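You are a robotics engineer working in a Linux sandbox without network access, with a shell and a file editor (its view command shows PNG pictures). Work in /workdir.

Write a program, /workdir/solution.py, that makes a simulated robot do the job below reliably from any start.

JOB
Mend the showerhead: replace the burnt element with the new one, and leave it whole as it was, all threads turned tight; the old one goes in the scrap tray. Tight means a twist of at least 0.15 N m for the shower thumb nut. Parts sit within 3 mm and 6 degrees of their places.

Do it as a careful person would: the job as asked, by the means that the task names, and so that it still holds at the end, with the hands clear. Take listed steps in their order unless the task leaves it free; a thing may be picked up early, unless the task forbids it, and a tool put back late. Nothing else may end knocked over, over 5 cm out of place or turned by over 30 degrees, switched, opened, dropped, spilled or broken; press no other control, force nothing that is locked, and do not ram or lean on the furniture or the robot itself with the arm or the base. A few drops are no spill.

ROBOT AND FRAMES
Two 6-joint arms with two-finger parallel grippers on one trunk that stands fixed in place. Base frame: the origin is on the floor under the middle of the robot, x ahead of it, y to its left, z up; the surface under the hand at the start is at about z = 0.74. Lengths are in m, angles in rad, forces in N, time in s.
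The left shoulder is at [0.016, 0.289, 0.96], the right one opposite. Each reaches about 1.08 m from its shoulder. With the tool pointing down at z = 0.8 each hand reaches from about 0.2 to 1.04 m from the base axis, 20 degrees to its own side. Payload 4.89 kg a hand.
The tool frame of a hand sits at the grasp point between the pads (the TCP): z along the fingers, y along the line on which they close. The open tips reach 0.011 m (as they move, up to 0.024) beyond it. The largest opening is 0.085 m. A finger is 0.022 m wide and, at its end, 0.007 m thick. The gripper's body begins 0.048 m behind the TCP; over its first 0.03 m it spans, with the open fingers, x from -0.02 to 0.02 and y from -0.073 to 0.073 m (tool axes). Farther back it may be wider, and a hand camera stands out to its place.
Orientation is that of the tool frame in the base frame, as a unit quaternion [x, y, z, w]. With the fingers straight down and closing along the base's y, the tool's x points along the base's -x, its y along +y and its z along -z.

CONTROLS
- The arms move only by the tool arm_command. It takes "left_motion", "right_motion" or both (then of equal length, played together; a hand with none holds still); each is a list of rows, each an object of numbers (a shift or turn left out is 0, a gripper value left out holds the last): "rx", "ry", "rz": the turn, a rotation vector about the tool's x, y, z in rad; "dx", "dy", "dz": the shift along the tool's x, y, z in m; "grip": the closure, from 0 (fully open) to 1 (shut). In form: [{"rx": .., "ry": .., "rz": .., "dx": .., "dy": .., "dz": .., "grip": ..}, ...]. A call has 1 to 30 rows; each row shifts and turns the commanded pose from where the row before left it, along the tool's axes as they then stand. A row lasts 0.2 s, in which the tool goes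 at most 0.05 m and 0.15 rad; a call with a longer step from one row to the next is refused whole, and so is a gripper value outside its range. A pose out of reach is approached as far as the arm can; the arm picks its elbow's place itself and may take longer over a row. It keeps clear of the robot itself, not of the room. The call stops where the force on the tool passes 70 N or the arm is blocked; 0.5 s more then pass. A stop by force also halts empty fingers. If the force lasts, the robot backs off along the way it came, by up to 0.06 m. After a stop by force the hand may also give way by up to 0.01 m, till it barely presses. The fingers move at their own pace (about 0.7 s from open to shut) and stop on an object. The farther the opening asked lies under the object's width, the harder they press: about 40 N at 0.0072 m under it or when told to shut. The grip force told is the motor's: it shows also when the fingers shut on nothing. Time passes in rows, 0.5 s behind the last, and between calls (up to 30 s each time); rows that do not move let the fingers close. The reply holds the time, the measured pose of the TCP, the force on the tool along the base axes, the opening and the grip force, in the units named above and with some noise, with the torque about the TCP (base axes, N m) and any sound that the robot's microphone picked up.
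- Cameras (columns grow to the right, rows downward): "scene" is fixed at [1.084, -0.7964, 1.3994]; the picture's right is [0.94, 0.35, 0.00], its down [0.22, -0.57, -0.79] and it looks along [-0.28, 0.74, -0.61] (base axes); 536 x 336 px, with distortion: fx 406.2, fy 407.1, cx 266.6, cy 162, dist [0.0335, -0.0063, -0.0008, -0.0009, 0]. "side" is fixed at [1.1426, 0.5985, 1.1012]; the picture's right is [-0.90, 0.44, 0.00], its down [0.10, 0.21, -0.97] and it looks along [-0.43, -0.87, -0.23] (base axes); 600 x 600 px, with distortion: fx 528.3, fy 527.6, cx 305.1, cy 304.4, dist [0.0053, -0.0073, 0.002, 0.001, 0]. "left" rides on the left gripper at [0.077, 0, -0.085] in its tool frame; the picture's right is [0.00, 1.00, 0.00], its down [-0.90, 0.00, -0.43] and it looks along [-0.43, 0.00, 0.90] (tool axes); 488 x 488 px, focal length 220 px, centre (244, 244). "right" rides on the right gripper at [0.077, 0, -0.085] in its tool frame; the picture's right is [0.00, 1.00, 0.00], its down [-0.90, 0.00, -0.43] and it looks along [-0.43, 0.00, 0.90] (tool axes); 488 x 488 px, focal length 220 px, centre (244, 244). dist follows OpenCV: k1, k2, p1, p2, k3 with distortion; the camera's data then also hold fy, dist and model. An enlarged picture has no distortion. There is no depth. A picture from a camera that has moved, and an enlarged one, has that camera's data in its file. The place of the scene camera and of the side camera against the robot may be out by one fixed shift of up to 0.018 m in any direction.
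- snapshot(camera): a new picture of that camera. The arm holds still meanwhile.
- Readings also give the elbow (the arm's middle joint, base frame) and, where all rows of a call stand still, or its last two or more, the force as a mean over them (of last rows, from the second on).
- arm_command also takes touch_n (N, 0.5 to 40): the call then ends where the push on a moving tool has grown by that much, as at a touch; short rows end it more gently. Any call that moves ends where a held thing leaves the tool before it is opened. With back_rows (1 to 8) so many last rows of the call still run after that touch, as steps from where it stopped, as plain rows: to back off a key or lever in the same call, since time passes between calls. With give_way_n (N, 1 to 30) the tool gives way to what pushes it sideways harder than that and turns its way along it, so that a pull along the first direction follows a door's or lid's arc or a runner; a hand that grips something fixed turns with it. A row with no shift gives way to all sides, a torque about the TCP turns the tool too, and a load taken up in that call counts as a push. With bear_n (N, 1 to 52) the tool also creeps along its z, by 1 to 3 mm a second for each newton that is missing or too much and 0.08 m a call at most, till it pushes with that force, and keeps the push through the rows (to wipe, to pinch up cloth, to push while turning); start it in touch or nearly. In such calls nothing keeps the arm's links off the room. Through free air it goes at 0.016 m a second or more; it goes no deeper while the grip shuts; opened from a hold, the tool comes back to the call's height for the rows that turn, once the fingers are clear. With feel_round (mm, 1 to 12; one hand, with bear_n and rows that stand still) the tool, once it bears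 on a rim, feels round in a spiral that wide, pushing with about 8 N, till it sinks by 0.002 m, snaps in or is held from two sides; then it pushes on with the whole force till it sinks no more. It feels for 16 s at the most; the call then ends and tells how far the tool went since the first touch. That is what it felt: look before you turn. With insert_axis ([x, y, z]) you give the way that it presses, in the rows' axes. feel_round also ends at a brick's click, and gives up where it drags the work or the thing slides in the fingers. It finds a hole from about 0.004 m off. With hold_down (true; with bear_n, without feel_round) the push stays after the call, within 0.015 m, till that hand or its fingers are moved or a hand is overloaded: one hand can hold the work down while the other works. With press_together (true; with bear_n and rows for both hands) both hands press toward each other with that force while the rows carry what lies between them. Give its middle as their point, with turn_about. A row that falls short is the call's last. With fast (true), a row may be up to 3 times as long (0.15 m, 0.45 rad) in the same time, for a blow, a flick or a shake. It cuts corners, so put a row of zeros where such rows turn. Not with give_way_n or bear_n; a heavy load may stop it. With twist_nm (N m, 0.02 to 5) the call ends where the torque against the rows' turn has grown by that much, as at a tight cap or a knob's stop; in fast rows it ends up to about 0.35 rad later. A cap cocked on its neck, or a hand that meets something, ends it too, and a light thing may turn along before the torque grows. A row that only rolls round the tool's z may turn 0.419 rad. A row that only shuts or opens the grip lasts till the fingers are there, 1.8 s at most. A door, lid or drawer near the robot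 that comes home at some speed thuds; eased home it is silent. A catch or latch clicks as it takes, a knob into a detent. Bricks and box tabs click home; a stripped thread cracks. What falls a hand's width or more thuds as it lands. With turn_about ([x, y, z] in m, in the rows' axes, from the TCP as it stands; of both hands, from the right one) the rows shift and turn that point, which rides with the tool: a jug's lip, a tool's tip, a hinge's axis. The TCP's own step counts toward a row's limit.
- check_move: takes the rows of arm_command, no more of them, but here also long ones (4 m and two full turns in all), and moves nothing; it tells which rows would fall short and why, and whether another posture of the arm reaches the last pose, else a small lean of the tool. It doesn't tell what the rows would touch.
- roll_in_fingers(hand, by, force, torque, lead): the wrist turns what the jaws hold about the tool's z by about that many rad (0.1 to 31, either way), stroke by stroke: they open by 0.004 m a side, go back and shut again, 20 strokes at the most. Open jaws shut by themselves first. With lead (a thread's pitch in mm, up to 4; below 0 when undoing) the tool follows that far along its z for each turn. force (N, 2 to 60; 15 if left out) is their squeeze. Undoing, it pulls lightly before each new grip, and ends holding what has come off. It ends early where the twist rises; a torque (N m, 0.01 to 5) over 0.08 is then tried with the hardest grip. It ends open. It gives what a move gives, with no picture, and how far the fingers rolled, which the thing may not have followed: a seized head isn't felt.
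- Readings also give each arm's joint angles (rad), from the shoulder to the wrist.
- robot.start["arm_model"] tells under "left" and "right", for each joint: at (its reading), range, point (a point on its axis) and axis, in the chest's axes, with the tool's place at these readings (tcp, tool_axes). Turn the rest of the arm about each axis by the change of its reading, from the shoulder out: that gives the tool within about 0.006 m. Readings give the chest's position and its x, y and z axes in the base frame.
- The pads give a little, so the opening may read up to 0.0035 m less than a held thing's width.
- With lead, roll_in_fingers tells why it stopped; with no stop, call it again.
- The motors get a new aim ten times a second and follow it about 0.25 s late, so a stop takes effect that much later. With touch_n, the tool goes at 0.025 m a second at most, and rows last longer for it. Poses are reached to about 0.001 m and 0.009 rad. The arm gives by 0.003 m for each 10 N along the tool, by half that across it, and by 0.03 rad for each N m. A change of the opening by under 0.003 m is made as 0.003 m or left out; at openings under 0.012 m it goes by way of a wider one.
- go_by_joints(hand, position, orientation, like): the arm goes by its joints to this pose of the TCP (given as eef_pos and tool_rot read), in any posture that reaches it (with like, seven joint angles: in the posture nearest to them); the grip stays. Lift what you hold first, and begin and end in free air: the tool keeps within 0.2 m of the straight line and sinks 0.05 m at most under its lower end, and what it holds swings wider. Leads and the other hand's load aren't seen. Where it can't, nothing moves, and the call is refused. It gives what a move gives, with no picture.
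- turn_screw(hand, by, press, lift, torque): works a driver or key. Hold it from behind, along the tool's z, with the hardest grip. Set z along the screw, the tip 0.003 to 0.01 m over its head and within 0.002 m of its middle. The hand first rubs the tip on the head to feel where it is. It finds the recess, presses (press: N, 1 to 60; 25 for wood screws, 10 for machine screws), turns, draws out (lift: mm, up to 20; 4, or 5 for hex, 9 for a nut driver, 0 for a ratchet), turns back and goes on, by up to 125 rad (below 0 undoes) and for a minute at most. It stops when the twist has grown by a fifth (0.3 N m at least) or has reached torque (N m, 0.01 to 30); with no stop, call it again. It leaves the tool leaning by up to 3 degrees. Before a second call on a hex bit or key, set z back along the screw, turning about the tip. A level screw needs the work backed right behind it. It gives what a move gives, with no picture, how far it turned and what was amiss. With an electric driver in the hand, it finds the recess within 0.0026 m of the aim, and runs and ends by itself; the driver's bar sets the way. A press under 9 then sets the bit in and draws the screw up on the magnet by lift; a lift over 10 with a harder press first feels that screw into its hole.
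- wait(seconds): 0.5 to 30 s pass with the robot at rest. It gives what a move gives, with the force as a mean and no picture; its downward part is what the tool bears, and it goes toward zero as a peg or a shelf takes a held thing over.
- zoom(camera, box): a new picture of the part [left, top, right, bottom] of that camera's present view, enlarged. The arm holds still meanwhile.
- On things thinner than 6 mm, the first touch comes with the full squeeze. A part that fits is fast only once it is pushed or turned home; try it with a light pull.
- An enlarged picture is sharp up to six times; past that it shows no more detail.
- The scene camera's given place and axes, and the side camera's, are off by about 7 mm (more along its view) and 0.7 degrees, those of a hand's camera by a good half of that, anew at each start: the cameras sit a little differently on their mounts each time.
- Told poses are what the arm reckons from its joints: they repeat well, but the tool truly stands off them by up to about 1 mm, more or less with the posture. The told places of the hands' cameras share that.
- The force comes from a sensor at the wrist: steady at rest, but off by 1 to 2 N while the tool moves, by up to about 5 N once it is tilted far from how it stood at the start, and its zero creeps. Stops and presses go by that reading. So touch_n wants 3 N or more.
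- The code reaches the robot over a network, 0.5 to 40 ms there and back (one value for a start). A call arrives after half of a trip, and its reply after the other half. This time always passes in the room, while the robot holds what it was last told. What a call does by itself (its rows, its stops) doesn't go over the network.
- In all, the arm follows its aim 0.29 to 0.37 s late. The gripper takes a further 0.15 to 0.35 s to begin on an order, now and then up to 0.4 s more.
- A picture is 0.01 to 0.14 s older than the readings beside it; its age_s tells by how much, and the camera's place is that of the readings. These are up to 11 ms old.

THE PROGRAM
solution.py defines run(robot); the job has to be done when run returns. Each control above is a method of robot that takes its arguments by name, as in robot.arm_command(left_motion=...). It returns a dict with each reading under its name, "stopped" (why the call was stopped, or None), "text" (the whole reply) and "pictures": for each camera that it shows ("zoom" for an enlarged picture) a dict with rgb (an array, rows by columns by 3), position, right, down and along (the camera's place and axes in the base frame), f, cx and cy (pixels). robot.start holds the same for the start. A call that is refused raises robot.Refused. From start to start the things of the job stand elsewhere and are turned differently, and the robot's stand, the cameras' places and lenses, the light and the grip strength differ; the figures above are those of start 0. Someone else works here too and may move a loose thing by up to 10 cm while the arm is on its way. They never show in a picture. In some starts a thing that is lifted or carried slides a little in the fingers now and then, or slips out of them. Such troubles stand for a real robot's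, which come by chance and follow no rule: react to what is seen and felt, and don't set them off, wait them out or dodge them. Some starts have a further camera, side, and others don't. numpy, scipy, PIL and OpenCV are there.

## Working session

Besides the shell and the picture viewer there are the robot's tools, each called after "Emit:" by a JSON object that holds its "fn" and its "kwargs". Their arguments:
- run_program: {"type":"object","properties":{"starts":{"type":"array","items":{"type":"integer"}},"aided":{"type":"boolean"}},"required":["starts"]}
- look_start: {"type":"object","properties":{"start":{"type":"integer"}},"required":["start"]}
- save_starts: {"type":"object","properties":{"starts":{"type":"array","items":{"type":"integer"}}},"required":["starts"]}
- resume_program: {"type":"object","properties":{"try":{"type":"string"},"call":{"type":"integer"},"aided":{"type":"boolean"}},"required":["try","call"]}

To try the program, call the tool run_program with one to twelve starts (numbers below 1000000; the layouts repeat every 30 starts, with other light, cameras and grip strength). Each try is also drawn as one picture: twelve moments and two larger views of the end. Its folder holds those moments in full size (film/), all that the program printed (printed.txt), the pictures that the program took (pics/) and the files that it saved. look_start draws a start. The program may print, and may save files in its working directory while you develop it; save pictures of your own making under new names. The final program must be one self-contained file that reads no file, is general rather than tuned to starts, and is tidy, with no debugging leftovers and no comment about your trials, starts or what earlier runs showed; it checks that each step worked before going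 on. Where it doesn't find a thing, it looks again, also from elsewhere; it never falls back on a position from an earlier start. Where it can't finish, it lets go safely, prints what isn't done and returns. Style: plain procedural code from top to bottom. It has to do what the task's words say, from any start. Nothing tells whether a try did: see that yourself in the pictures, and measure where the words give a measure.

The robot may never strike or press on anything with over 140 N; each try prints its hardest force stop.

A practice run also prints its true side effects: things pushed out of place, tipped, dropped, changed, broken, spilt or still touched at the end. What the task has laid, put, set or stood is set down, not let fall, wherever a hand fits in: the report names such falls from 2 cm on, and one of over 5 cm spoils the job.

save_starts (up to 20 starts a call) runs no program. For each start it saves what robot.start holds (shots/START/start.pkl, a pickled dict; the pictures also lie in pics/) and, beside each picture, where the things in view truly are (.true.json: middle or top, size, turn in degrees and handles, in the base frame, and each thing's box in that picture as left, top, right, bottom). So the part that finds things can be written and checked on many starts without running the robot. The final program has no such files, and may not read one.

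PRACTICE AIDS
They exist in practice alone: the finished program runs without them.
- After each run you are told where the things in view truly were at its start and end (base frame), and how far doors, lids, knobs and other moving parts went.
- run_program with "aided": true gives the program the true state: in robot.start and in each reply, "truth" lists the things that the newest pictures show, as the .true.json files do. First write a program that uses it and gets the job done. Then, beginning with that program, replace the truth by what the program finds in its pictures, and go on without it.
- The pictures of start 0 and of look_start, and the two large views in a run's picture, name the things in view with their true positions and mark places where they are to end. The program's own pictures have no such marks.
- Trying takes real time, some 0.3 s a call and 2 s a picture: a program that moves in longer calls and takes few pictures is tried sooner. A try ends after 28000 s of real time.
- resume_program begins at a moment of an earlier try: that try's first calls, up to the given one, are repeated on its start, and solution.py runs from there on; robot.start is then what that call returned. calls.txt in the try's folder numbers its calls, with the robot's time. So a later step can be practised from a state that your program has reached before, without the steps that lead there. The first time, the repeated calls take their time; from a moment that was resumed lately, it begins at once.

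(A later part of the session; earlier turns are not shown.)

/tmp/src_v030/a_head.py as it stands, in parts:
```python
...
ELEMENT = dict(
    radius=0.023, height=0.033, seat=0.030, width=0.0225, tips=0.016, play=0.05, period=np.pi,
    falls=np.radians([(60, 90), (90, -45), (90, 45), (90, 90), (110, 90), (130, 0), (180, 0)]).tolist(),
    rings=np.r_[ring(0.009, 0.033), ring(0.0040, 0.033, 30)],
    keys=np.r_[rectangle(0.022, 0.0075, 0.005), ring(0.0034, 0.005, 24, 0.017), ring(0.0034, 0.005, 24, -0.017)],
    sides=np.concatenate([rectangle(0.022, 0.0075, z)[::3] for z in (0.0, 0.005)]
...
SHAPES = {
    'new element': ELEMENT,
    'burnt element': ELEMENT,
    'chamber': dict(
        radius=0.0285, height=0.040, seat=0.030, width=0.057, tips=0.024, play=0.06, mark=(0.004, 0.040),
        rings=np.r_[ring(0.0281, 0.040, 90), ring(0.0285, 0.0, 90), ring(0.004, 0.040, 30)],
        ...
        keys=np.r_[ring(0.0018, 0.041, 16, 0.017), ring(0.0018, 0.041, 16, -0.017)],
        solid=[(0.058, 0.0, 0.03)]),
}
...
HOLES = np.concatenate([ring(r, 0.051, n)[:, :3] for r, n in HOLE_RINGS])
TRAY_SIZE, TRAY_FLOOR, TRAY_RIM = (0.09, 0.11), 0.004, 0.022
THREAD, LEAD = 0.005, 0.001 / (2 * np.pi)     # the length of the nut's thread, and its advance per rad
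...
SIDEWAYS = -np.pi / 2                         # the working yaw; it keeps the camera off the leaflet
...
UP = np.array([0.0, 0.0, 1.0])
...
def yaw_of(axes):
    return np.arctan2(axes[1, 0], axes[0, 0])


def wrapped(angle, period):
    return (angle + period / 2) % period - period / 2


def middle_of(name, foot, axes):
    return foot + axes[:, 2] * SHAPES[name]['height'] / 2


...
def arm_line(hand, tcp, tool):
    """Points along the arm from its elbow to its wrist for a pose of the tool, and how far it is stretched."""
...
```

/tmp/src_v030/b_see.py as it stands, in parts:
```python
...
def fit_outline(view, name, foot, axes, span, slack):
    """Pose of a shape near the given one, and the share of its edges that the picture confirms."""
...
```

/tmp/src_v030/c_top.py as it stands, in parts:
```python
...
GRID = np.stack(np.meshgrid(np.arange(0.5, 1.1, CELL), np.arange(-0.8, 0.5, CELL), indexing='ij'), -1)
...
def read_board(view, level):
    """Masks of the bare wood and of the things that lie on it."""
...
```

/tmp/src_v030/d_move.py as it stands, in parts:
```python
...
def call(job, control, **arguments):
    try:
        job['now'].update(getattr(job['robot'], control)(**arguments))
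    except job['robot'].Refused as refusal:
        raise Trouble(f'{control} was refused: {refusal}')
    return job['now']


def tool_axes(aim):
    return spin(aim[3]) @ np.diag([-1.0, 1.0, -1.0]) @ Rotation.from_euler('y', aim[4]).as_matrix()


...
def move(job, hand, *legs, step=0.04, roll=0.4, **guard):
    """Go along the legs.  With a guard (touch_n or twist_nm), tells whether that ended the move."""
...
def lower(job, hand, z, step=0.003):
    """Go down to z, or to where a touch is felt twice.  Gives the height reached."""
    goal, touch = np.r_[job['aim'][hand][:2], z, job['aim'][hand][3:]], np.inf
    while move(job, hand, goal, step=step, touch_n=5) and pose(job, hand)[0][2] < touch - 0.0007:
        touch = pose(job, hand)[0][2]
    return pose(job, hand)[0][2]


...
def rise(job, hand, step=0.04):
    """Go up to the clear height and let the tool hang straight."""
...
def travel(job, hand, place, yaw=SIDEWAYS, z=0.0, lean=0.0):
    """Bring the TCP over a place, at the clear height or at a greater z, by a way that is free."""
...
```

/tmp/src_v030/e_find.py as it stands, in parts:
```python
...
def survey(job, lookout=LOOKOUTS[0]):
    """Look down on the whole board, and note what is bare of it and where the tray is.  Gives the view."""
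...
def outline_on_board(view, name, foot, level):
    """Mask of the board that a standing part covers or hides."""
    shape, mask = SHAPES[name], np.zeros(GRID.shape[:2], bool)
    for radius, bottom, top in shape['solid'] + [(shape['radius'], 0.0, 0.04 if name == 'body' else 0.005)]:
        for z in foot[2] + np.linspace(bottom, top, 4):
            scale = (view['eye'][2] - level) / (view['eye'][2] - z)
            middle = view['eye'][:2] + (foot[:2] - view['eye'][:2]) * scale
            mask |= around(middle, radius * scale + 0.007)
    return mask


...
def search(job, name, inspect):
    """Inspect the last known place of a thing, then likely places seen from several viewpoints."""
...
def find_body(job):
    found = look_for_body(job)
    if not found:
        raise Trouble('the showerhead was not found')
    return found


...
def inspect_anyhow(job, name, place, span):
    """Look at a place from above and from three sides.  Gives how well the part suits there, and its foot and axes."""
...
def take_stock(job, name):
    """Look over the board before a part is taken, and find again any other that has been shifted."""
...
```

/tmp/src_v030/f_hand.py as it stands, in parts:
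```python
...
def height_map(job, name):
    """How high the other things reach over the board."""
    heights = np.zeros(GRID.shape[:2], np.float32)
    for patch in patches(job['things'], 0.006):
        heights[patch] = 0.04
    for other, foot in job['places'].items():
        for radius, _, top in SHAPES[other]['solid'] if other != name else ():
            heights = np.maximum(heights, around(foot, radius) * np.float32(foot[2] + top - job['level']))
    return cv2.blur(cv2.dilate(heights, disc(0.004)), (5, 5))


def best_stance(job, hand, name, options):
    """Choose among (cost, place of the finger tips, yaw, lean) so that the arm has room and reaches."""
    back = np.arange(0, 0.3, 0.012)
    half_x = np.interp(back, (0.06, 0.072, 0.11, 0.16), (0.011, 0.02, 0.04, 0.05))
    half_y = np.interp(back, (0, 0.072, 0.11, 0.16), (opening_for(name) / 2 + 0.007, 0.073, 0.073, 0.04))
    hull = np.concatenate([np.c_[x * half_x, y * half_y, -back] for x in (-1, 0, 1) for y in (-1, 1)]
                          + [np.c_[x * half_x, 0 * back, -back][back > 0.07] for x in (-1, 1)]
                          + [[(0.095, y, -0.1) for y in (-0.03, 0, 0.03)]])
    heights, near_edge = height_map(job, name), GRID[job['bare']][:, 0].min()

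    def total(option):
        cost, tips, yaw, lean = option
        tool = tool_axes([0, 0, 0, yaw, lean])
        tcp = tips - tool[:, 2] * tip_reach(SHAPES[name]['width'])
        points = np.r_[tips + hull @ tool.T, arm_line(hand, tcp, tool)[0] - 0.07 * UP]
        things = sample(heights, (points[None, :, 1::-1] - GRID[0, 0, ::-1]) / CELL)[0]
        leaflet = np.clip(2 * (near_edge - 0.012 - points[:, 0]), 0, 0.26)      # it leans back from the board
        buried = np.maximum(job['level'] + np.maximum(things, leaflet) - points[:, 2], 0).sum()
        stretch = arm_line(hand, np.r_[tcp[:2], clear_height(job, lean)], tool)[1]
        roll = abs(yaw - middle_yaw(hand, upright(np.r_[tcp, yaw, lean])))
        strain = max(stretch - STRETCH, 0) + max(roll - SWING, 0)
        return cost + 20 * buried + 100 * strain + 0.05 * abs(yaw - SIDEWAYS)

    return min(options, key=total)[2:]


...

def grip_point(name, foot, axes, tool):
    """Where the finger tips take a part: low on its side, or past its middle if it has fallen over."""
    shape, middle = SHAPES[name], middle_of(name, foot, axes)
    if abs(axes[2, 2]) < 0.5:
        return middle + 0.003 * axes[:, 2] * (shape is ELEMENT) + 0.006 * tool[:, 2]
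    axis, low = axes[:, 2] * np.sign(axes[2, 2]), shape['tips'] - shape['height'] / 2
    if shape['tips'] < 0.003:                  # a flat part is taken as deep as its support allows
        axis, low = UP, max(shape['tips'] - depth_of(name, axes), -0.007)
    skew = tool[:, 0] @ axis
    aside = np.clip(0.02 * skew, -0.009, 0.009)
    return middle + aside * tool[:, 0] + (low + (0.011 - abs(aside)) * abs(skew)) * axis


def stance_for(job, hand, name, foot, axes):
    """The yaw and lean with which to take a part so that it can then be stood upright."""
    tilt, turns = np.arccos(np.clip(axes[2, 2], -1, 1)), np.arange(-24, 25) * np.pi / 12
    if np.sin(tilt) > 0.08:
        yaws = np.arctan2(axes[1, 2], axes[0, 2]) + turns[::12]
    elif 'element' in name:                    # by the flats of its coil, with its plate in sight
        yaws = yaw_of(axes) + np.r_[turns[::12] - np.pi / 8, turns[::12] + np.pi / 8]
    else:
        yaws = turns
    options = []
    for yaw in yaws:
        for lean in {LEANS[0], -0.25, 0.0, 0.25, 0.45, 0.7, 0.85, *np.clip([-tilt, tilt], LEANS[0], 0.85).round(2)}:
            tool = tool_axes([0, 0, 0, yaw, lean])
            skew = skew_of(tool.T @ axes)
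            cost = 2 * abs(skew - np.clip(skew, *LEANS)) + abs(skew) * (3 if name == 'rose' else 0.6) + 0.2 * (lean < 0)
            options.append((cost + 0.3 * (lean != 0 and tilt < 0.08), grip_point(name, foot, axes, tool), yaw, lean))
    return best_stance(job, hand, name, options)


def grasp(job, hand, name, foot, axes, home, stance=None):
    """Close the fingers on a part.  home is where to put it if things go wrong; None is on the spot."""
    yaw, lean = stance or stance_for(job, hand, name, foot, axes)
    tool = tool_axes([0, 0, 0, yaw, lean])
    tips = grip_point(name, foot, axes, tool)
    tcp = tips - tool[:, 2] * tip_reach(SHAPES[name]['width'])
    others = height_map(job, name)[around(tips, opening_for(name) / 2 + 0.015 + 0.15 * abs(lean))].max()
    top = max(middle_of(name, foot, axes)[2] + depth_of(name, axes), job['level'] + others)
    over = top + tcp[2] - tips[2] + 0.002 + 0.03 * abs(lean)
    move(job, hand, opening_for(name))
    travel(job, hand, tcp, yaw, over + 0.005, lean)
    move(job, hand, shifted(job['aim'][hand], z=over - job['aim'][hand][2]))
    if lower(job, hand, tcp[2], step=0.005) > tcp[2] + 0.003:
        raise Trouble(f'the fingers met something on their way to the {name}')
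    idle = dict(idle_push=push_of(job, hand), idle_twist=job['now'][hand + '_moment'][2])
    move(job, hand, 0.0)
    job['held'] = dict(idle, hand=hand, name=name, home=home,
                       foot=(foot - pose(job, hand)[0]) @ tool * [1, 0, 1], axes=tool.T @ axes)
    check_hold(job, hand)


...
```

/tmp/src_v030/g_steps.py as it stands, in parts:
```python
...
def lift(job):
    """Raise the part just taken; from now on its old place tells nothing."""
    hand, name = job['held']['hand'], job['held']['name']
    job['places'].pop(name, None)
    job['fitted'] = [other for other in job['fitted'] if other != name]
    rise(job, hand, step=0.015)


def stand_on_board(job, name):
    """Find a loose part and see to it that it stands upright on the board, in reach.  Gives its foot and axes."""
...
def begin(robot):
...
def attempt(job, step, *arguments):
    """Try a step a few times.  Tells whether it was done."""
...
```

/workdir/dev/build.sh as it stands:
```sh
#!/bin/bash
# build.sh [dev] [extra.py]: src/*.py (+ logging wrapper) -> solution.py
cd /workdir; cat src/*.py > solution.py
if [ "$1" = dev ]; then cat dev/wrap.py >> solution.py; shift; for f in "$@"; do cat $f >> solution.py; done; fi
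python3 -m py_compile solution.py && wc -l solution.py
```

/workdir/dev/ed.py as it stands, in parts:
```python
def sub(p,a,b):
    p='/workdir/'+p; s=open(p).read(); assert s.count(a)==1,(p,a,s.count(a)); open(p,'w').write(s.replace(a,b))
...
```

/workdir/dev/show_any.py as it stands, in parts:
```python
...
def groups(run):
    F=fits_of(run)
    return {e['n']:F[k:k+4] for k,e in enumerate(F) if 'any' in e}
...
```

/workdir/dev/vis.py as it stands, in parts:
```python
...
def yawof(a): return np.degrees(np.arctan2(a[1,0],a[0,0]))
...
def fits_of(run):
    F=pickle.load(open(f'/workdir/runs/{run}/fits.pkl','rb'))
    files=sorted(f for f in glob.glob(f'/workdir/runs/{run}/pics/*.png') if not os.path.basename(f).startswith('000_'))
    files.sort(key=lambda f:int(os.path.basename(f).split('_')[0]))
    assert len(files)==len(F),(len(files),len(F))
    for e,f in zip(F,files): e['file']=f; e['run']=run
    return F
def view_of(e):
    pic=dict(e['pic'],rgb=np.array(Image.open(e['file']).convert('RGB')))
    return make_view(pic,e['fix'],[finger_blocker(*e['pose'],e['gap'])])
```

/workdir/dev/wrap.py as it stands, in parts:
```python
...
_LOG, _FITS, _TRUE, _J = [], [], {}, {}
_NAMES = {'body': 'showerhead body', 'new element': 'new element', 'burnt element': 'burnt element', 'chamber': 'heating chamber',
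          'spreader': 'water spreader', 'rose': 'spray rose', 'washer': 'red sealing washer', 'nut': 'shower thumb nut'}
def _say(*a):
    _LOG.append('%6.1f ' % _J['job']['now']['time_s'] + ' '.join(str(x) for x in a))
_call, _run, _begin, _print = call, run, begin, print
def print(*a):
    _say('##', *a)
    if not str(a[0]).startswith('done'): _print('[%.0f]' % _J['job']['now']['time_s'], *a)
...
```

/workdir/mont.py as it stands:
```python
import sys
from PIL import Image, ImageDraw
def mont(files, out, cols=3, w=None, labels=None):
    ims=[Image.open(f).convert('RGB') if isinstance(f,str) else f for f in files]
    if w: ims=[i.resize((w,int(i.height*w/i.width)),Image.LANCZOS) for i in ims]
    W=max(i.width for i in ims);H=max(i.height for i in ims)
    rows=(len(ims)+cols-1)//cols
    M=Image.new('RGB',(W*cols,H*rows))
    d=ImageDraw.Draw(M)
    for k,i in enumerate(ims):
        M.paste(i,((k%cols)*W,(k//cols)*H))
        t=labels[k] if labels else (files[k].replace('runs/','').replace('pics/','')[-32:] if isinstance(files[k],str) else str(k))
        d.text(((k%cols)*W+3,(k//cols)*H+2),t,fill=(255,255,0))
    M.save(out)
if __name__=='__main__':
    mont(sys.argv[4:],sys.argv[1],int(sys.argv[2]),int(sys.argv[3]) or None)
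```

```bash
cd /workdir; export PYTHONPATH=$PYTHONPATH:/workdir:/workdir/dev; python3 - <<'E'
import glob,re
for f in sorted(glob.glob('runs/02[0-9]_*/log.txt')+glob.glob('runs/030_*/log.txt')):
    L=open(f).read().split('\n')
    for i,l in enumerate(L):
        if re.search(r'element (lost|is not between)',l) and not any(re.search(r'element (lost|is not between)',x) and not any('done' in y for y in L[k:i]) for k,x in enumerate(L[:i])):
            j=next((k for k in range(i,len(L)) if 'done:' in L[k]),len(L)-1)
            S=L[i:j]; an=[re.search(r'q (\S+) mid \[(.*?)\] tilt (\d+)(.*)t \d+$',x) for x in S if 'anyhow' in x]
            an=[a for a in an if a]
            best=max(an,key=lambda a:float(a.group(1))).groups() if an else ''
            print(f[5:-8],l[:6],'forced' if 'forced' in L[i-2] else 'natural',l[10:34],'| troubles',sum('##' in x for x in S)-1,'| n',len(an),*best,'|',L[j][:45] if 'done' in L[j] else 'FAIL')
E
```

```text
020_start41  296.8 natural trouble: the new element | troubles 0 | n 0 |  356.4 ## done: fit the new element
022_start2  308.2 natural trouble: the new element | troubles 4 | n 16 0.37 699.3 315.2 742.9 88  err [-48.7 591.2 -23.1] tilt 42  | 1073.6 ## not done: fit the new element; fit 
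023_start2  320.2 natural trouble: the new element | troubles 0 | n 0 |  379.6 ## done: fit the new element
026_start122  306.6 forced  the burnt element lost | troubles 1 | n 2 0.36  751.8 -108.4  795.2 69  err [-0.2  0.6  0.2] tilt 74  |  532.9 ## done: take off the burnt element
026_start123  832.2 natural  the burnt element lost | troubles 3 | n 19 0.41 682.3 276.8 738.8 90  err [ 69.3 334.8 -20.2] tilt 129  | FAIL
026_start125  830.6 forced  the burnt element lost | troubles 5 | n 23 0.46  789.8 -294.5  809.4 93  err [  85.8 -157.5   50.4] tilt 90  | 1798.6 ## not done: scrap the burnt element
026_start130  411.1 natural  the new element lost | troubles 2 | n 0 |  490.1 ## done: fit the new element
028_start150  318.1 forced  the burnt element lost | troubles 8 | n 18 0.39 679.4 105.6 752.1 90  err [-19.6 210.6  -6.9] tilt 90  | 1786.5 ## not done: take off the burnt elemen
028_start151  356.4 forced  the burnt element lost | troubles 0 | n 0 |  386.4 ## done: take off the burnt element
028_start151  782.7 natural  the burnt element lost | troubles 0 | n 0 |  834.0 ## done: scrap the burnt element
028_start153  309.3 forced  the burnt element lost | troubles 0 | n 0 |  339.7 ## done: take off the burnt element
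028_start153  367.1 forced  the new element lost | troubles 7 | n 30 0.30  856.1 -119.8  754.  91  err [-13.9 117.2 -46. ] tilt 91  | 2151.4 ## not done: fit the new element; fit 
028_start154  793.1 natural  the burnt element lost | troubles 0 | n 0 |  845.1 ## done: scrap the burnt element
028_start155  294.9 forced  the burnt element lost | troubles 2 | n 0 |  347.0 ## done: take off the burnt element
028_start156  357.6 forced  the new element lost | troubles 2 | n 1 0.36  849. -198.  760. 87  err [-0. -0.  1.] tilt 90  |  565.1 ## done: fit the new element
028_start157  333.8 forced  the new element lost | troubles 1 | n 0 |  449.7 ## done: fit the new element
028_start158  726.0 forced  the burnt element lost | troubles 2 | n 0 |  803.9 ## done: scrap the burnt element
028_start159  756.5 forced  the burnt element lost | troubles 0 | n 0 |  762.0 ## done: scrap the burnt element
028_start161  295.5 forced  the burnt element lost | troubles 2 | n 2 0.34  647.5 -164.9  759.9 90  err [-0.5  1.1 -0.1] tilt 90  |  556.9 ## done: take off the burnt element
028_start161  978.0 forced  the burnt element lost | troubles 0 | n 1 0.33 687.2  14.9 760.  93  err [-0.8  1.9  1. ] tilt 90  | 1151.8 ## done: scrap the burnt element
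030_start210  524.3 forced  the burnt element lost | troubles 0 | n 0 |  552.4 ## done: take off the burnt element
030_start211  345.4 forced  the burnt element lost | troubles 1 | n 0 |  444.6 ## done: take off the burnt element
030_start212  298.5 forced  the burnt element lost | troubles 0 | n 4 0.34 749.6 -93.5 801.9 23  err [-0.4 -0.5 -1.1] tilt 25  |  582.3 ## done: take off the burnt element
030_start213  324.2 forced  the burnt element lost | troubles 0 | n 0 |  354.4 ## done: take off the burnt element
030_start213  743.4 natural  the burnt element lost | troubles 0 | n 0 |  822.0 ## done: scrap the burnt element
030_start214  315.1 forced  the burnt element lost | troubles 0 | n 0 |  345.0 ## done: take off the burnt element
030_start215  677.7 forced  the new element lost | troubles 0 | n 0 |  736.8 ## done: fit the new element
030_start218  419.6 forced  the burnt element lost | troubles 0 | n 0 |  443.4 ## done: take off the burnt element
030_start219  299.2 forced  the burnt element lost | troubles 6 | n 37 0.33 772.  -83.5 790.5 100  err [-0.   0.5 -0.5] tilt 98  | FAIL
030_start230  311.0 forced  the burnt element lost | troubles 0 | n 11 0.23  714.4 -223.9  760.3 87  err [-1.6  1.1  1.3] tilt 90  |  890.6 ## done: take off the burnt element
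030_start230  912.1 forced  the new element lost | troubles 0 | n 0 |  969.9 ## done: fit the new element
```

```bash
cd /workdir; export PYTHONPATH=$PYTHONPATH:/workdir:/workdir/dev; cat > dev/t_pins.py <<'E'
from vis import *
import vis
out={0:[],1:[]}
runs=[r.split('/')[-1] for r in sorted(glob.glob('runs/02[5689]_*')+glob.glob('runs/030_*'))]
for run in runs:
    F=fits_of(run)
    for k,e in enumerate(F):
        if e['fits'] and e['fits'][0]['name']=='body' and 0.015<e['gap']<0.026 and F[k-1]['fits'] and F[k-1]['fits'][0]['name']=='new element' and 'showerhead body' in e['truth']:
            f=e['fits'][0]; row=[]
            for rod in (0,1):
                SHAPES['body']['solid']=[(0.058,0,0.03)]+[(0.003,0.03,0.1087)]*rod
                r=fit_outline(view_of(e),'body',*f['guess'],f['span'],f['slack'])
                err=wrapped(yawof(r[1])-e['truth']['showerhead body']['yaw'],180); out[rod].append((e['truth']['showerhead body']['yaw'],err,r[2],*(r[0]-f['result'][0])[:2]*1e3))
for rod in (0,1):
    a=np.array(out[rod]); print(rod,len(a),a.mean(0),a.std(0),np.sort(abs(a[:,1]))[-8:])
a=np.array(out[0]); a=a[a[:,0].argsort()]; print(' '.join('%d:%.1f'%(y,e) for y,e in a[:,:2]))
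E
python3 dev/t_pins.py
```

```text
0 59 [92.4576  0.1331  0.7669  0.      0.    ] [28.1998  1.0316  0.0879  0.      0.    ] [1.6122 1.6356 1.8313 1.8523 1.8744 2.5988 2.8595 3.8892]
1 59 [92.4576  0.1331  0.7669  0.      0.    ] [28.1998  1.0316  0.0879  0.      0.    ] [1.6122 1.6356 1.8313 1.8523 1.8744 2.5988 2.8595 3.8892]
35:1.5 35:3.9 35:-0.9 38:2.6 38:2.9 41:-0.9 41:0.7 58:1.6 58:0.6 65:0.6 66:-0.9 66:1.0 69:-0.3 69:-0.3 76:-0.5 76:-0.3 77:-0.5 80:-0.3 80:-0.3 80:1.8 84:0.3 84:-0.4 84:-1.9 84:1.6 95:0.5 95:0.4 95:-1.0 95:-0.4 96:-0.5 96:-0.9 98:0.1 98:-0.2 105:-0.5 105:-0.2 107:0.6 108:-0.5 108:-0.7 108:-0.5 110:0.1 110:0.6 110:0.0 115:-0.3 115:-0.6 115:-0.6 115:-0.9 116:-0.0 117:0.3 117:0.3 121:0.4 121:0.4 125:0.1 125:-1.1 126:-1.1 126:1.9 127:-0.1 127:0.2 127:0.3 131:0.6 131:-0.4
```

```bash
cd /workdir; export PYTHONPATH=$PYTHONPATH:/workdir:/workdir/dev; python3 - <<'E'
from ed import *
sub('src/a_head.py',"solid=[(0.058, 0.0, 0.03)]),","solid=[(0.058, 0.0, 0.03), (0.003, 0.03, 0.1087)]),")
sub('src/a_head.py',"TRAY_SIZE, TRAY_FLOOR, TRAY_RIM = (0.09, 0.11), 0.004, 0.022","TRAY_SIZE, TRAY_FLOOR, TRAY_RIM, BODY_RIM = (0.09, 0.11), 0.004, 0.022, 0.04")
sub('src/e_find.py',"0.04 if name == 'body' else 0.005","BODY_RIM if name == 'body' else 0.005")
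sub('src/f_hand.py',"heights[patch] = 0.04","heights[patch] = BODY_RIM")
sub('src/f_hand.py',"def grip_point(name, foot, axes, tool):","def grip_point(job, name, foot, axes, tool):")
sub('src/f_hand.py',"""        return middle + 0.003 * axes[:, 2] * (shape is ELEMENT) + 0.006 * tool[:, 2]
""","""        tips, rim = middle + 0.003 * axes[:, 2] * (shape is ELEMENT) + 0.006 * tool[:, 2], job['level'] + BODY_RIM
        if middle[2] > rim - 0.005:            # it lies in the body, so the tips have to pass over the rim
            tips[2] = max(tips[2], rim + 0.0005 + 0.011 * abs(tool[2, 0]))
        return tips
""")
sub('src/f_hand.py',"""            options.append((cost + 0.3 * (lean != 0 and tilt < 0.08), grip_point(name, foot, axes, tool), yaw, lean))
""","""            cost += 0.3 * (lean != 0 and tilt < 0.08)
            options.append((cost, grip_point(job, name, foot, axes, tool), yaw, lean))
""")
sub('src/f_hand.py',"    tips = grip_point(name, foot, axes, tool)","    tips = grip_point(job, name, foot, axes, tool)")
sub('src/f_hand.py',"""        points = np.r_[tips + hull @ tool.T, arm_line(hand, tcp, tool)[0] - 0.07 * UP]
""","""        arm = arm_line(hand, tcp, tool)[0]
        points = np.r_[tips + hull @ tool.T, arm - [0.0, 0.0, 0.07], arm - [0.05, 0.0, 0.03]]
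""")
E
cat > /tmp/t.py <<'E'
from vis import *
for near in (0.622,0.662):
  for y in (-0.5,-0.3,-0.1,0.05):
    row=[]
    for dx in (0.02,0.03,0.04,0.06):
        tool=tool_axes([0,0,0,SIDEWAYS,0]); arm=arm_line('right',np.array([near+dx,y,0.774]),tool)[0]
        p=np.r_[arm-[0,0,.07],arm-[.05,0,.03]]
        row.append(round(20*np.maximum(.748+np.clip(2*(near-.012-p[:,0]),0,.26)-p[:,2],0).sum(),2))
    print(near,y,np.array(row))
tool=tool_axes([0,0,0,np.radians(38.7),np.radians(-14.2)]); near=.662
arm=arm_line('right',np.array([.7087,-.2291,.7781]),tool)[0];p=np.r_[arm-[0,0,.07],arm-[.05,0,.03]]
print(20*np.maximum(.748+np.clip(2*(near-.012-p[:,0]),0,.26)-p[:,2],0).sum())
E
python3 /tmp/t.py
```

```text
0.622 -0.5 [1.67 1.07 0.53 0.  ]
0.622 -0.3 [0.11 0.   0.   0.  ]
0.622 -0.1 [0. 0. 0. 0.]
0.622 0.05 [0. 0. 0. 0.]
0.662 -0.5 [1.62 1.09 0.61 0.  ]
0.662 -0.3 [0.1 0.  0.  0. ]
0.662 -0.1 [0. 0. 0. 0.]
0.662 0.05 [0. 0. 0. 0.]
3.0513861993401292
```

```bash
cd /workdir; export PYTHONPATH=$PYTHONPATH:/workdir:/workdir/dev; cat > /tmp/t.py <<'E'
from vis import *
import re
def bur(x,y,near,new=1,z=0.774,end=-9):
    tool=tool_axes([0,0,0,SIDEWAYS,0]); arm=arm_line('right',np.array([x,y,z]),tool)[0]
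    p=np.r_[arm-[0,0,.07],arm-[.05,0,.03]] if new else arm-[0,0,.07]
    return round(20*np.maximum(.748+np.clip(2*(near-.012-p[:,0]),0,.26)*(p[:,1]>end+.02)-p[:,2],0).sum(),2)
near=.622
for y in (-0.55,-0.5,-0.45,-0.4,-0.35,-0.3):
    print(y,np.array([bur(near+dx,y,near) for dx in (0.02,0.03,0.04,0.05,0.06)]),np.array([bur(near+dx,y,near,0) for dx in (0.02,0.03,0.04,0.05,0.06)]))
rows=[]
for run in [r.split('/')[-1] for r in sorted(glob.glob('runs/02[5689]_*')+glob.glob('runs/030_*'))]:
    F=fits_of(run); e=[e for e in F if e['control']=='snapshot'][0]
    bare,_=read_board(view_of(e),e['level']); near=GRID[bare][:,0].min(); end=GRID[bare][:,1].min()
    seen=set()
    for e in F:
        for f in e['fits']:
            p=f['result'][0]
            if f['name']!='body' and f['result'][2]>.45 and p[2]<.76 and (f['name'],round(p[0],2),round(p[1],2)) not in seen:
                seen.add((f['name'],round(p[0],2),round(p[1],2))); z=.748+SHAPES[f['name']]['tips']+.024
                rows.append((bur(*p[:2],near,1,z),bur(*p[:2],near,0,z),bur(*p[:2],near,1,z,end),run,f['name'],round(p[0]-near,3),round(p[1],3),round(end,3)))
for r in sorted(rows)[::-1][:14]: print(*r)
E
python3 /tmp/t.py
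```

```text
-0.55 [1.94 1.41 0.78 0.44 0.19] [1.06 0.65 0.34 0.   0.  ]
-0.5 [1.67 1.07 0.53 0.35 0.  ] [0.79 0.38 0.09 0.   0.  ]
-0.45 [1.34 0.77 0.44 0.04 0.  ] [0.46 0.18 0.   0.   0.  ]
-0.4 [1.08 0.44 0.11 0.   0.  ] [0.23 0.   0.   0.   0.  ]
-0.35 [0.67 0.12 0.   0.   0.  ] [0. 0. 0. 0. 0.]
-0.3 [0.11 0.   0.   0.   0.  ] [0. 0. 0. 0. 0.]
0.56 0.12 0.0 028_start160 nut 0.05 -0.563 -0.628
0.56 0.11 0.0 029_start190 spreader 0.051 -0.566 -0.63
0.29 0.0 0.0 026_start130 nut 0.057 -0.557 -0.63
0.09 0.0 0.0 025_start106 spreader 0.054 -0.5 -0.574
0.02 0.0 0.02 026_start121 new element 0.025 -0.349 -0.514
0.0 0.0 0.0 030_start231 washer 0.226 -0.436 -0.558
0.0 0.0 0.0 030_start231 spreader 0.091 -0.463 -0.558
0.0 0.0 0.0 030_start231 rose 0.081 -0.044 -0.558
0.0 0.0 0.0 030_start231 nut 0.174 -0.503 -0.558
0.0 0.0 0.0 030_start231 nut 0.17 -0.511 -0.558
0.0 0.0 0.0 030_start231 new element 0.157 -0.358 -0.558
0.0 0.0 0.0 030_start231 new element 0.157 -0.358 -0.558
0.0 0.0 0.0 030_start231 chamber 0.068 -0.33 -0.558
0.0 0.0 0.0 030_start231 burnt element 0.035 -0.144 -0.558
```

```bash
cd /workdir; export PYTHONPATH=$PYTHONPATH:/workdir:/workdir/dev; python3 - <<'E'
from ed import *
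sub('src/f_hand.py',"    heights, near_edge = height_map(job, name), GRID[job['bare']][:, 0].min()","    heights, (near_edge, right_end) = height_map(job, name), GRID[job['bare']].min(0)")
sub('src/f_hand.py',"""0, 0.26)      # it leans back from the board
""","""0, 0.26)      # it leans back from the board
        leaflet *= points[:, 1] > right_end + 0.02
""")
E
cat > dev/x_body.py <<'E'

# ================= experiment: lay an element into the body and get it out again
class _Enough(Exception): pass
def _truth_of(job, name):
    survey(job); return _TRUE.get(_NAMES[name])
def find_loose(job, name, _find=find_loose):
    if name in job['palettes']:
        t = _truth_of(job, name)
        if t is None and _J.get('in'): t = dict(centre=job['places']['body'] + 0.04 * UP, tilt=90)
        if t:
            _say('## truly', np.array(t['centre']) * 1e3, t['tilt'], 'r %.0f' % (1e3 * np.linalg.norm((t['centre'] - job['places']['body'])[:2])))
            job['places'][name] = np.r_[t['centre'][:2], job['level']]
            if t['tilt'] > 5 or t['centre'][2] > 0.775:
                near = np.linalg.norm((t['centre'] - job['places']['body'])[:2]) < 0.06
                score, fit = inspect_anyhow(job, name, job['places']['body'] if near else job['places'][name], 0.042 if near else 0.02)
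                job['places'][name] = fit[0]
                return fit
    return _find(job, name)
def _lay_in(job, name, rng):
    take_stock(job, name)
    foot, axes = stand_on_board(job, name)
    long = rng.random() < 0.3
    yaw = SIDEWAYS + wrapped(yaw_of(axes) + np.pi / 8 + (0 if long else np.pi / 2) - SIDEWAYS, np.pi)
    grasp(job, 'right', name, foot, axes, foot, (yaw, 0.0))
    lift(job)
    lean = 1.15 if long else 0.8
    heading = rng.uniform(-1.9, 0.3)           # the hand leans to this side
    out = heading + np.pi + rng.uniform(-1.9, 1.9)
    tool = tool_axes([0, 0, 0, heading, lean])
    hand = -tool[:2, 2] / np.linalg.norm(tool[:2, 2])
    a = np.arctan2(hand[1], hand[0]) + rng.choice([-1, 1]) * rng.uniform(0.3, 2.0)
    middle = job['places']['body'] + [0.034 * np.cos(a), 0.034 * np.sin(a), 0.03 + 0.03]
    tcp = middle - tool @ middle_of(name, job['held']['foot'], job['held']['axes'])
    travel(job, 'right', tcp, heading, lean=lean)
    lower(job, 'right', tcp[2], step=0.005)
    job['held'] = None
    move(job, 'right', 0.034); call(job, 'wait', seconds=0.5); rise(job, 'right')
    _J['in'] = True
def _get_out(job, name):
    if job['now']['time_s'] > 1250: raise _Enough
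    find_body(job)
    stand_on_board(job, name)
def _run(robot):
    job = begin(robot)
    rng = np.random.default_rng(int(robot.start['pictures']['right']['rgb'].astype(int).sum()))
    steps = [(calibrate,), (find_tray,), (find_loose, 'new element')] + [(take_off, n) for n in job['fitted'][::-1]]
    if not all(attempt(job, *s) for s in steps): return
    try:
        for k in range(8):
            name = ['burnt element', 'new element'][k % 2]
            if job['now']['time_s'] > 1000 or not attempt(job, _lay_in, name, rng): break
            _say('## laid', name)
            ok = attempt(job, _get_out, name); _J['in'] = False
            print('out' if ok else 'STUCK')
            if not ok: break
    except _Enough: _print('cut short')
_print0 = print
def print(*a):
    _print0(*[str(x).replace('is not between the fingers', 'lost').replace('trouble:', '')[:60] for x in a])
E
python3 - <<'E'
from vis import *
for h in (-1.9,-0.8,0.3): print(-tool_axes([0,0,0,h,0.9])[:,2])
E
dev/build.sh dev dev/x_body.py
```

```text
[-0.2532 -0.7413  0.6216]
[ 0.5457 -0.5619  0.6216]
[0.7483 0.2315 0.6216]
1591 solution.py
```

```bash
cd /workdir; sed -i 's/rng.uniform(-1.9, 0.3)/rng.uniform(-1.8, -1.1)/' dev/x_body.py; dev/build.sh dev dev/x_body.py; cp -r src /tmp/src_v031
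```

```text
1591 solution.py
```

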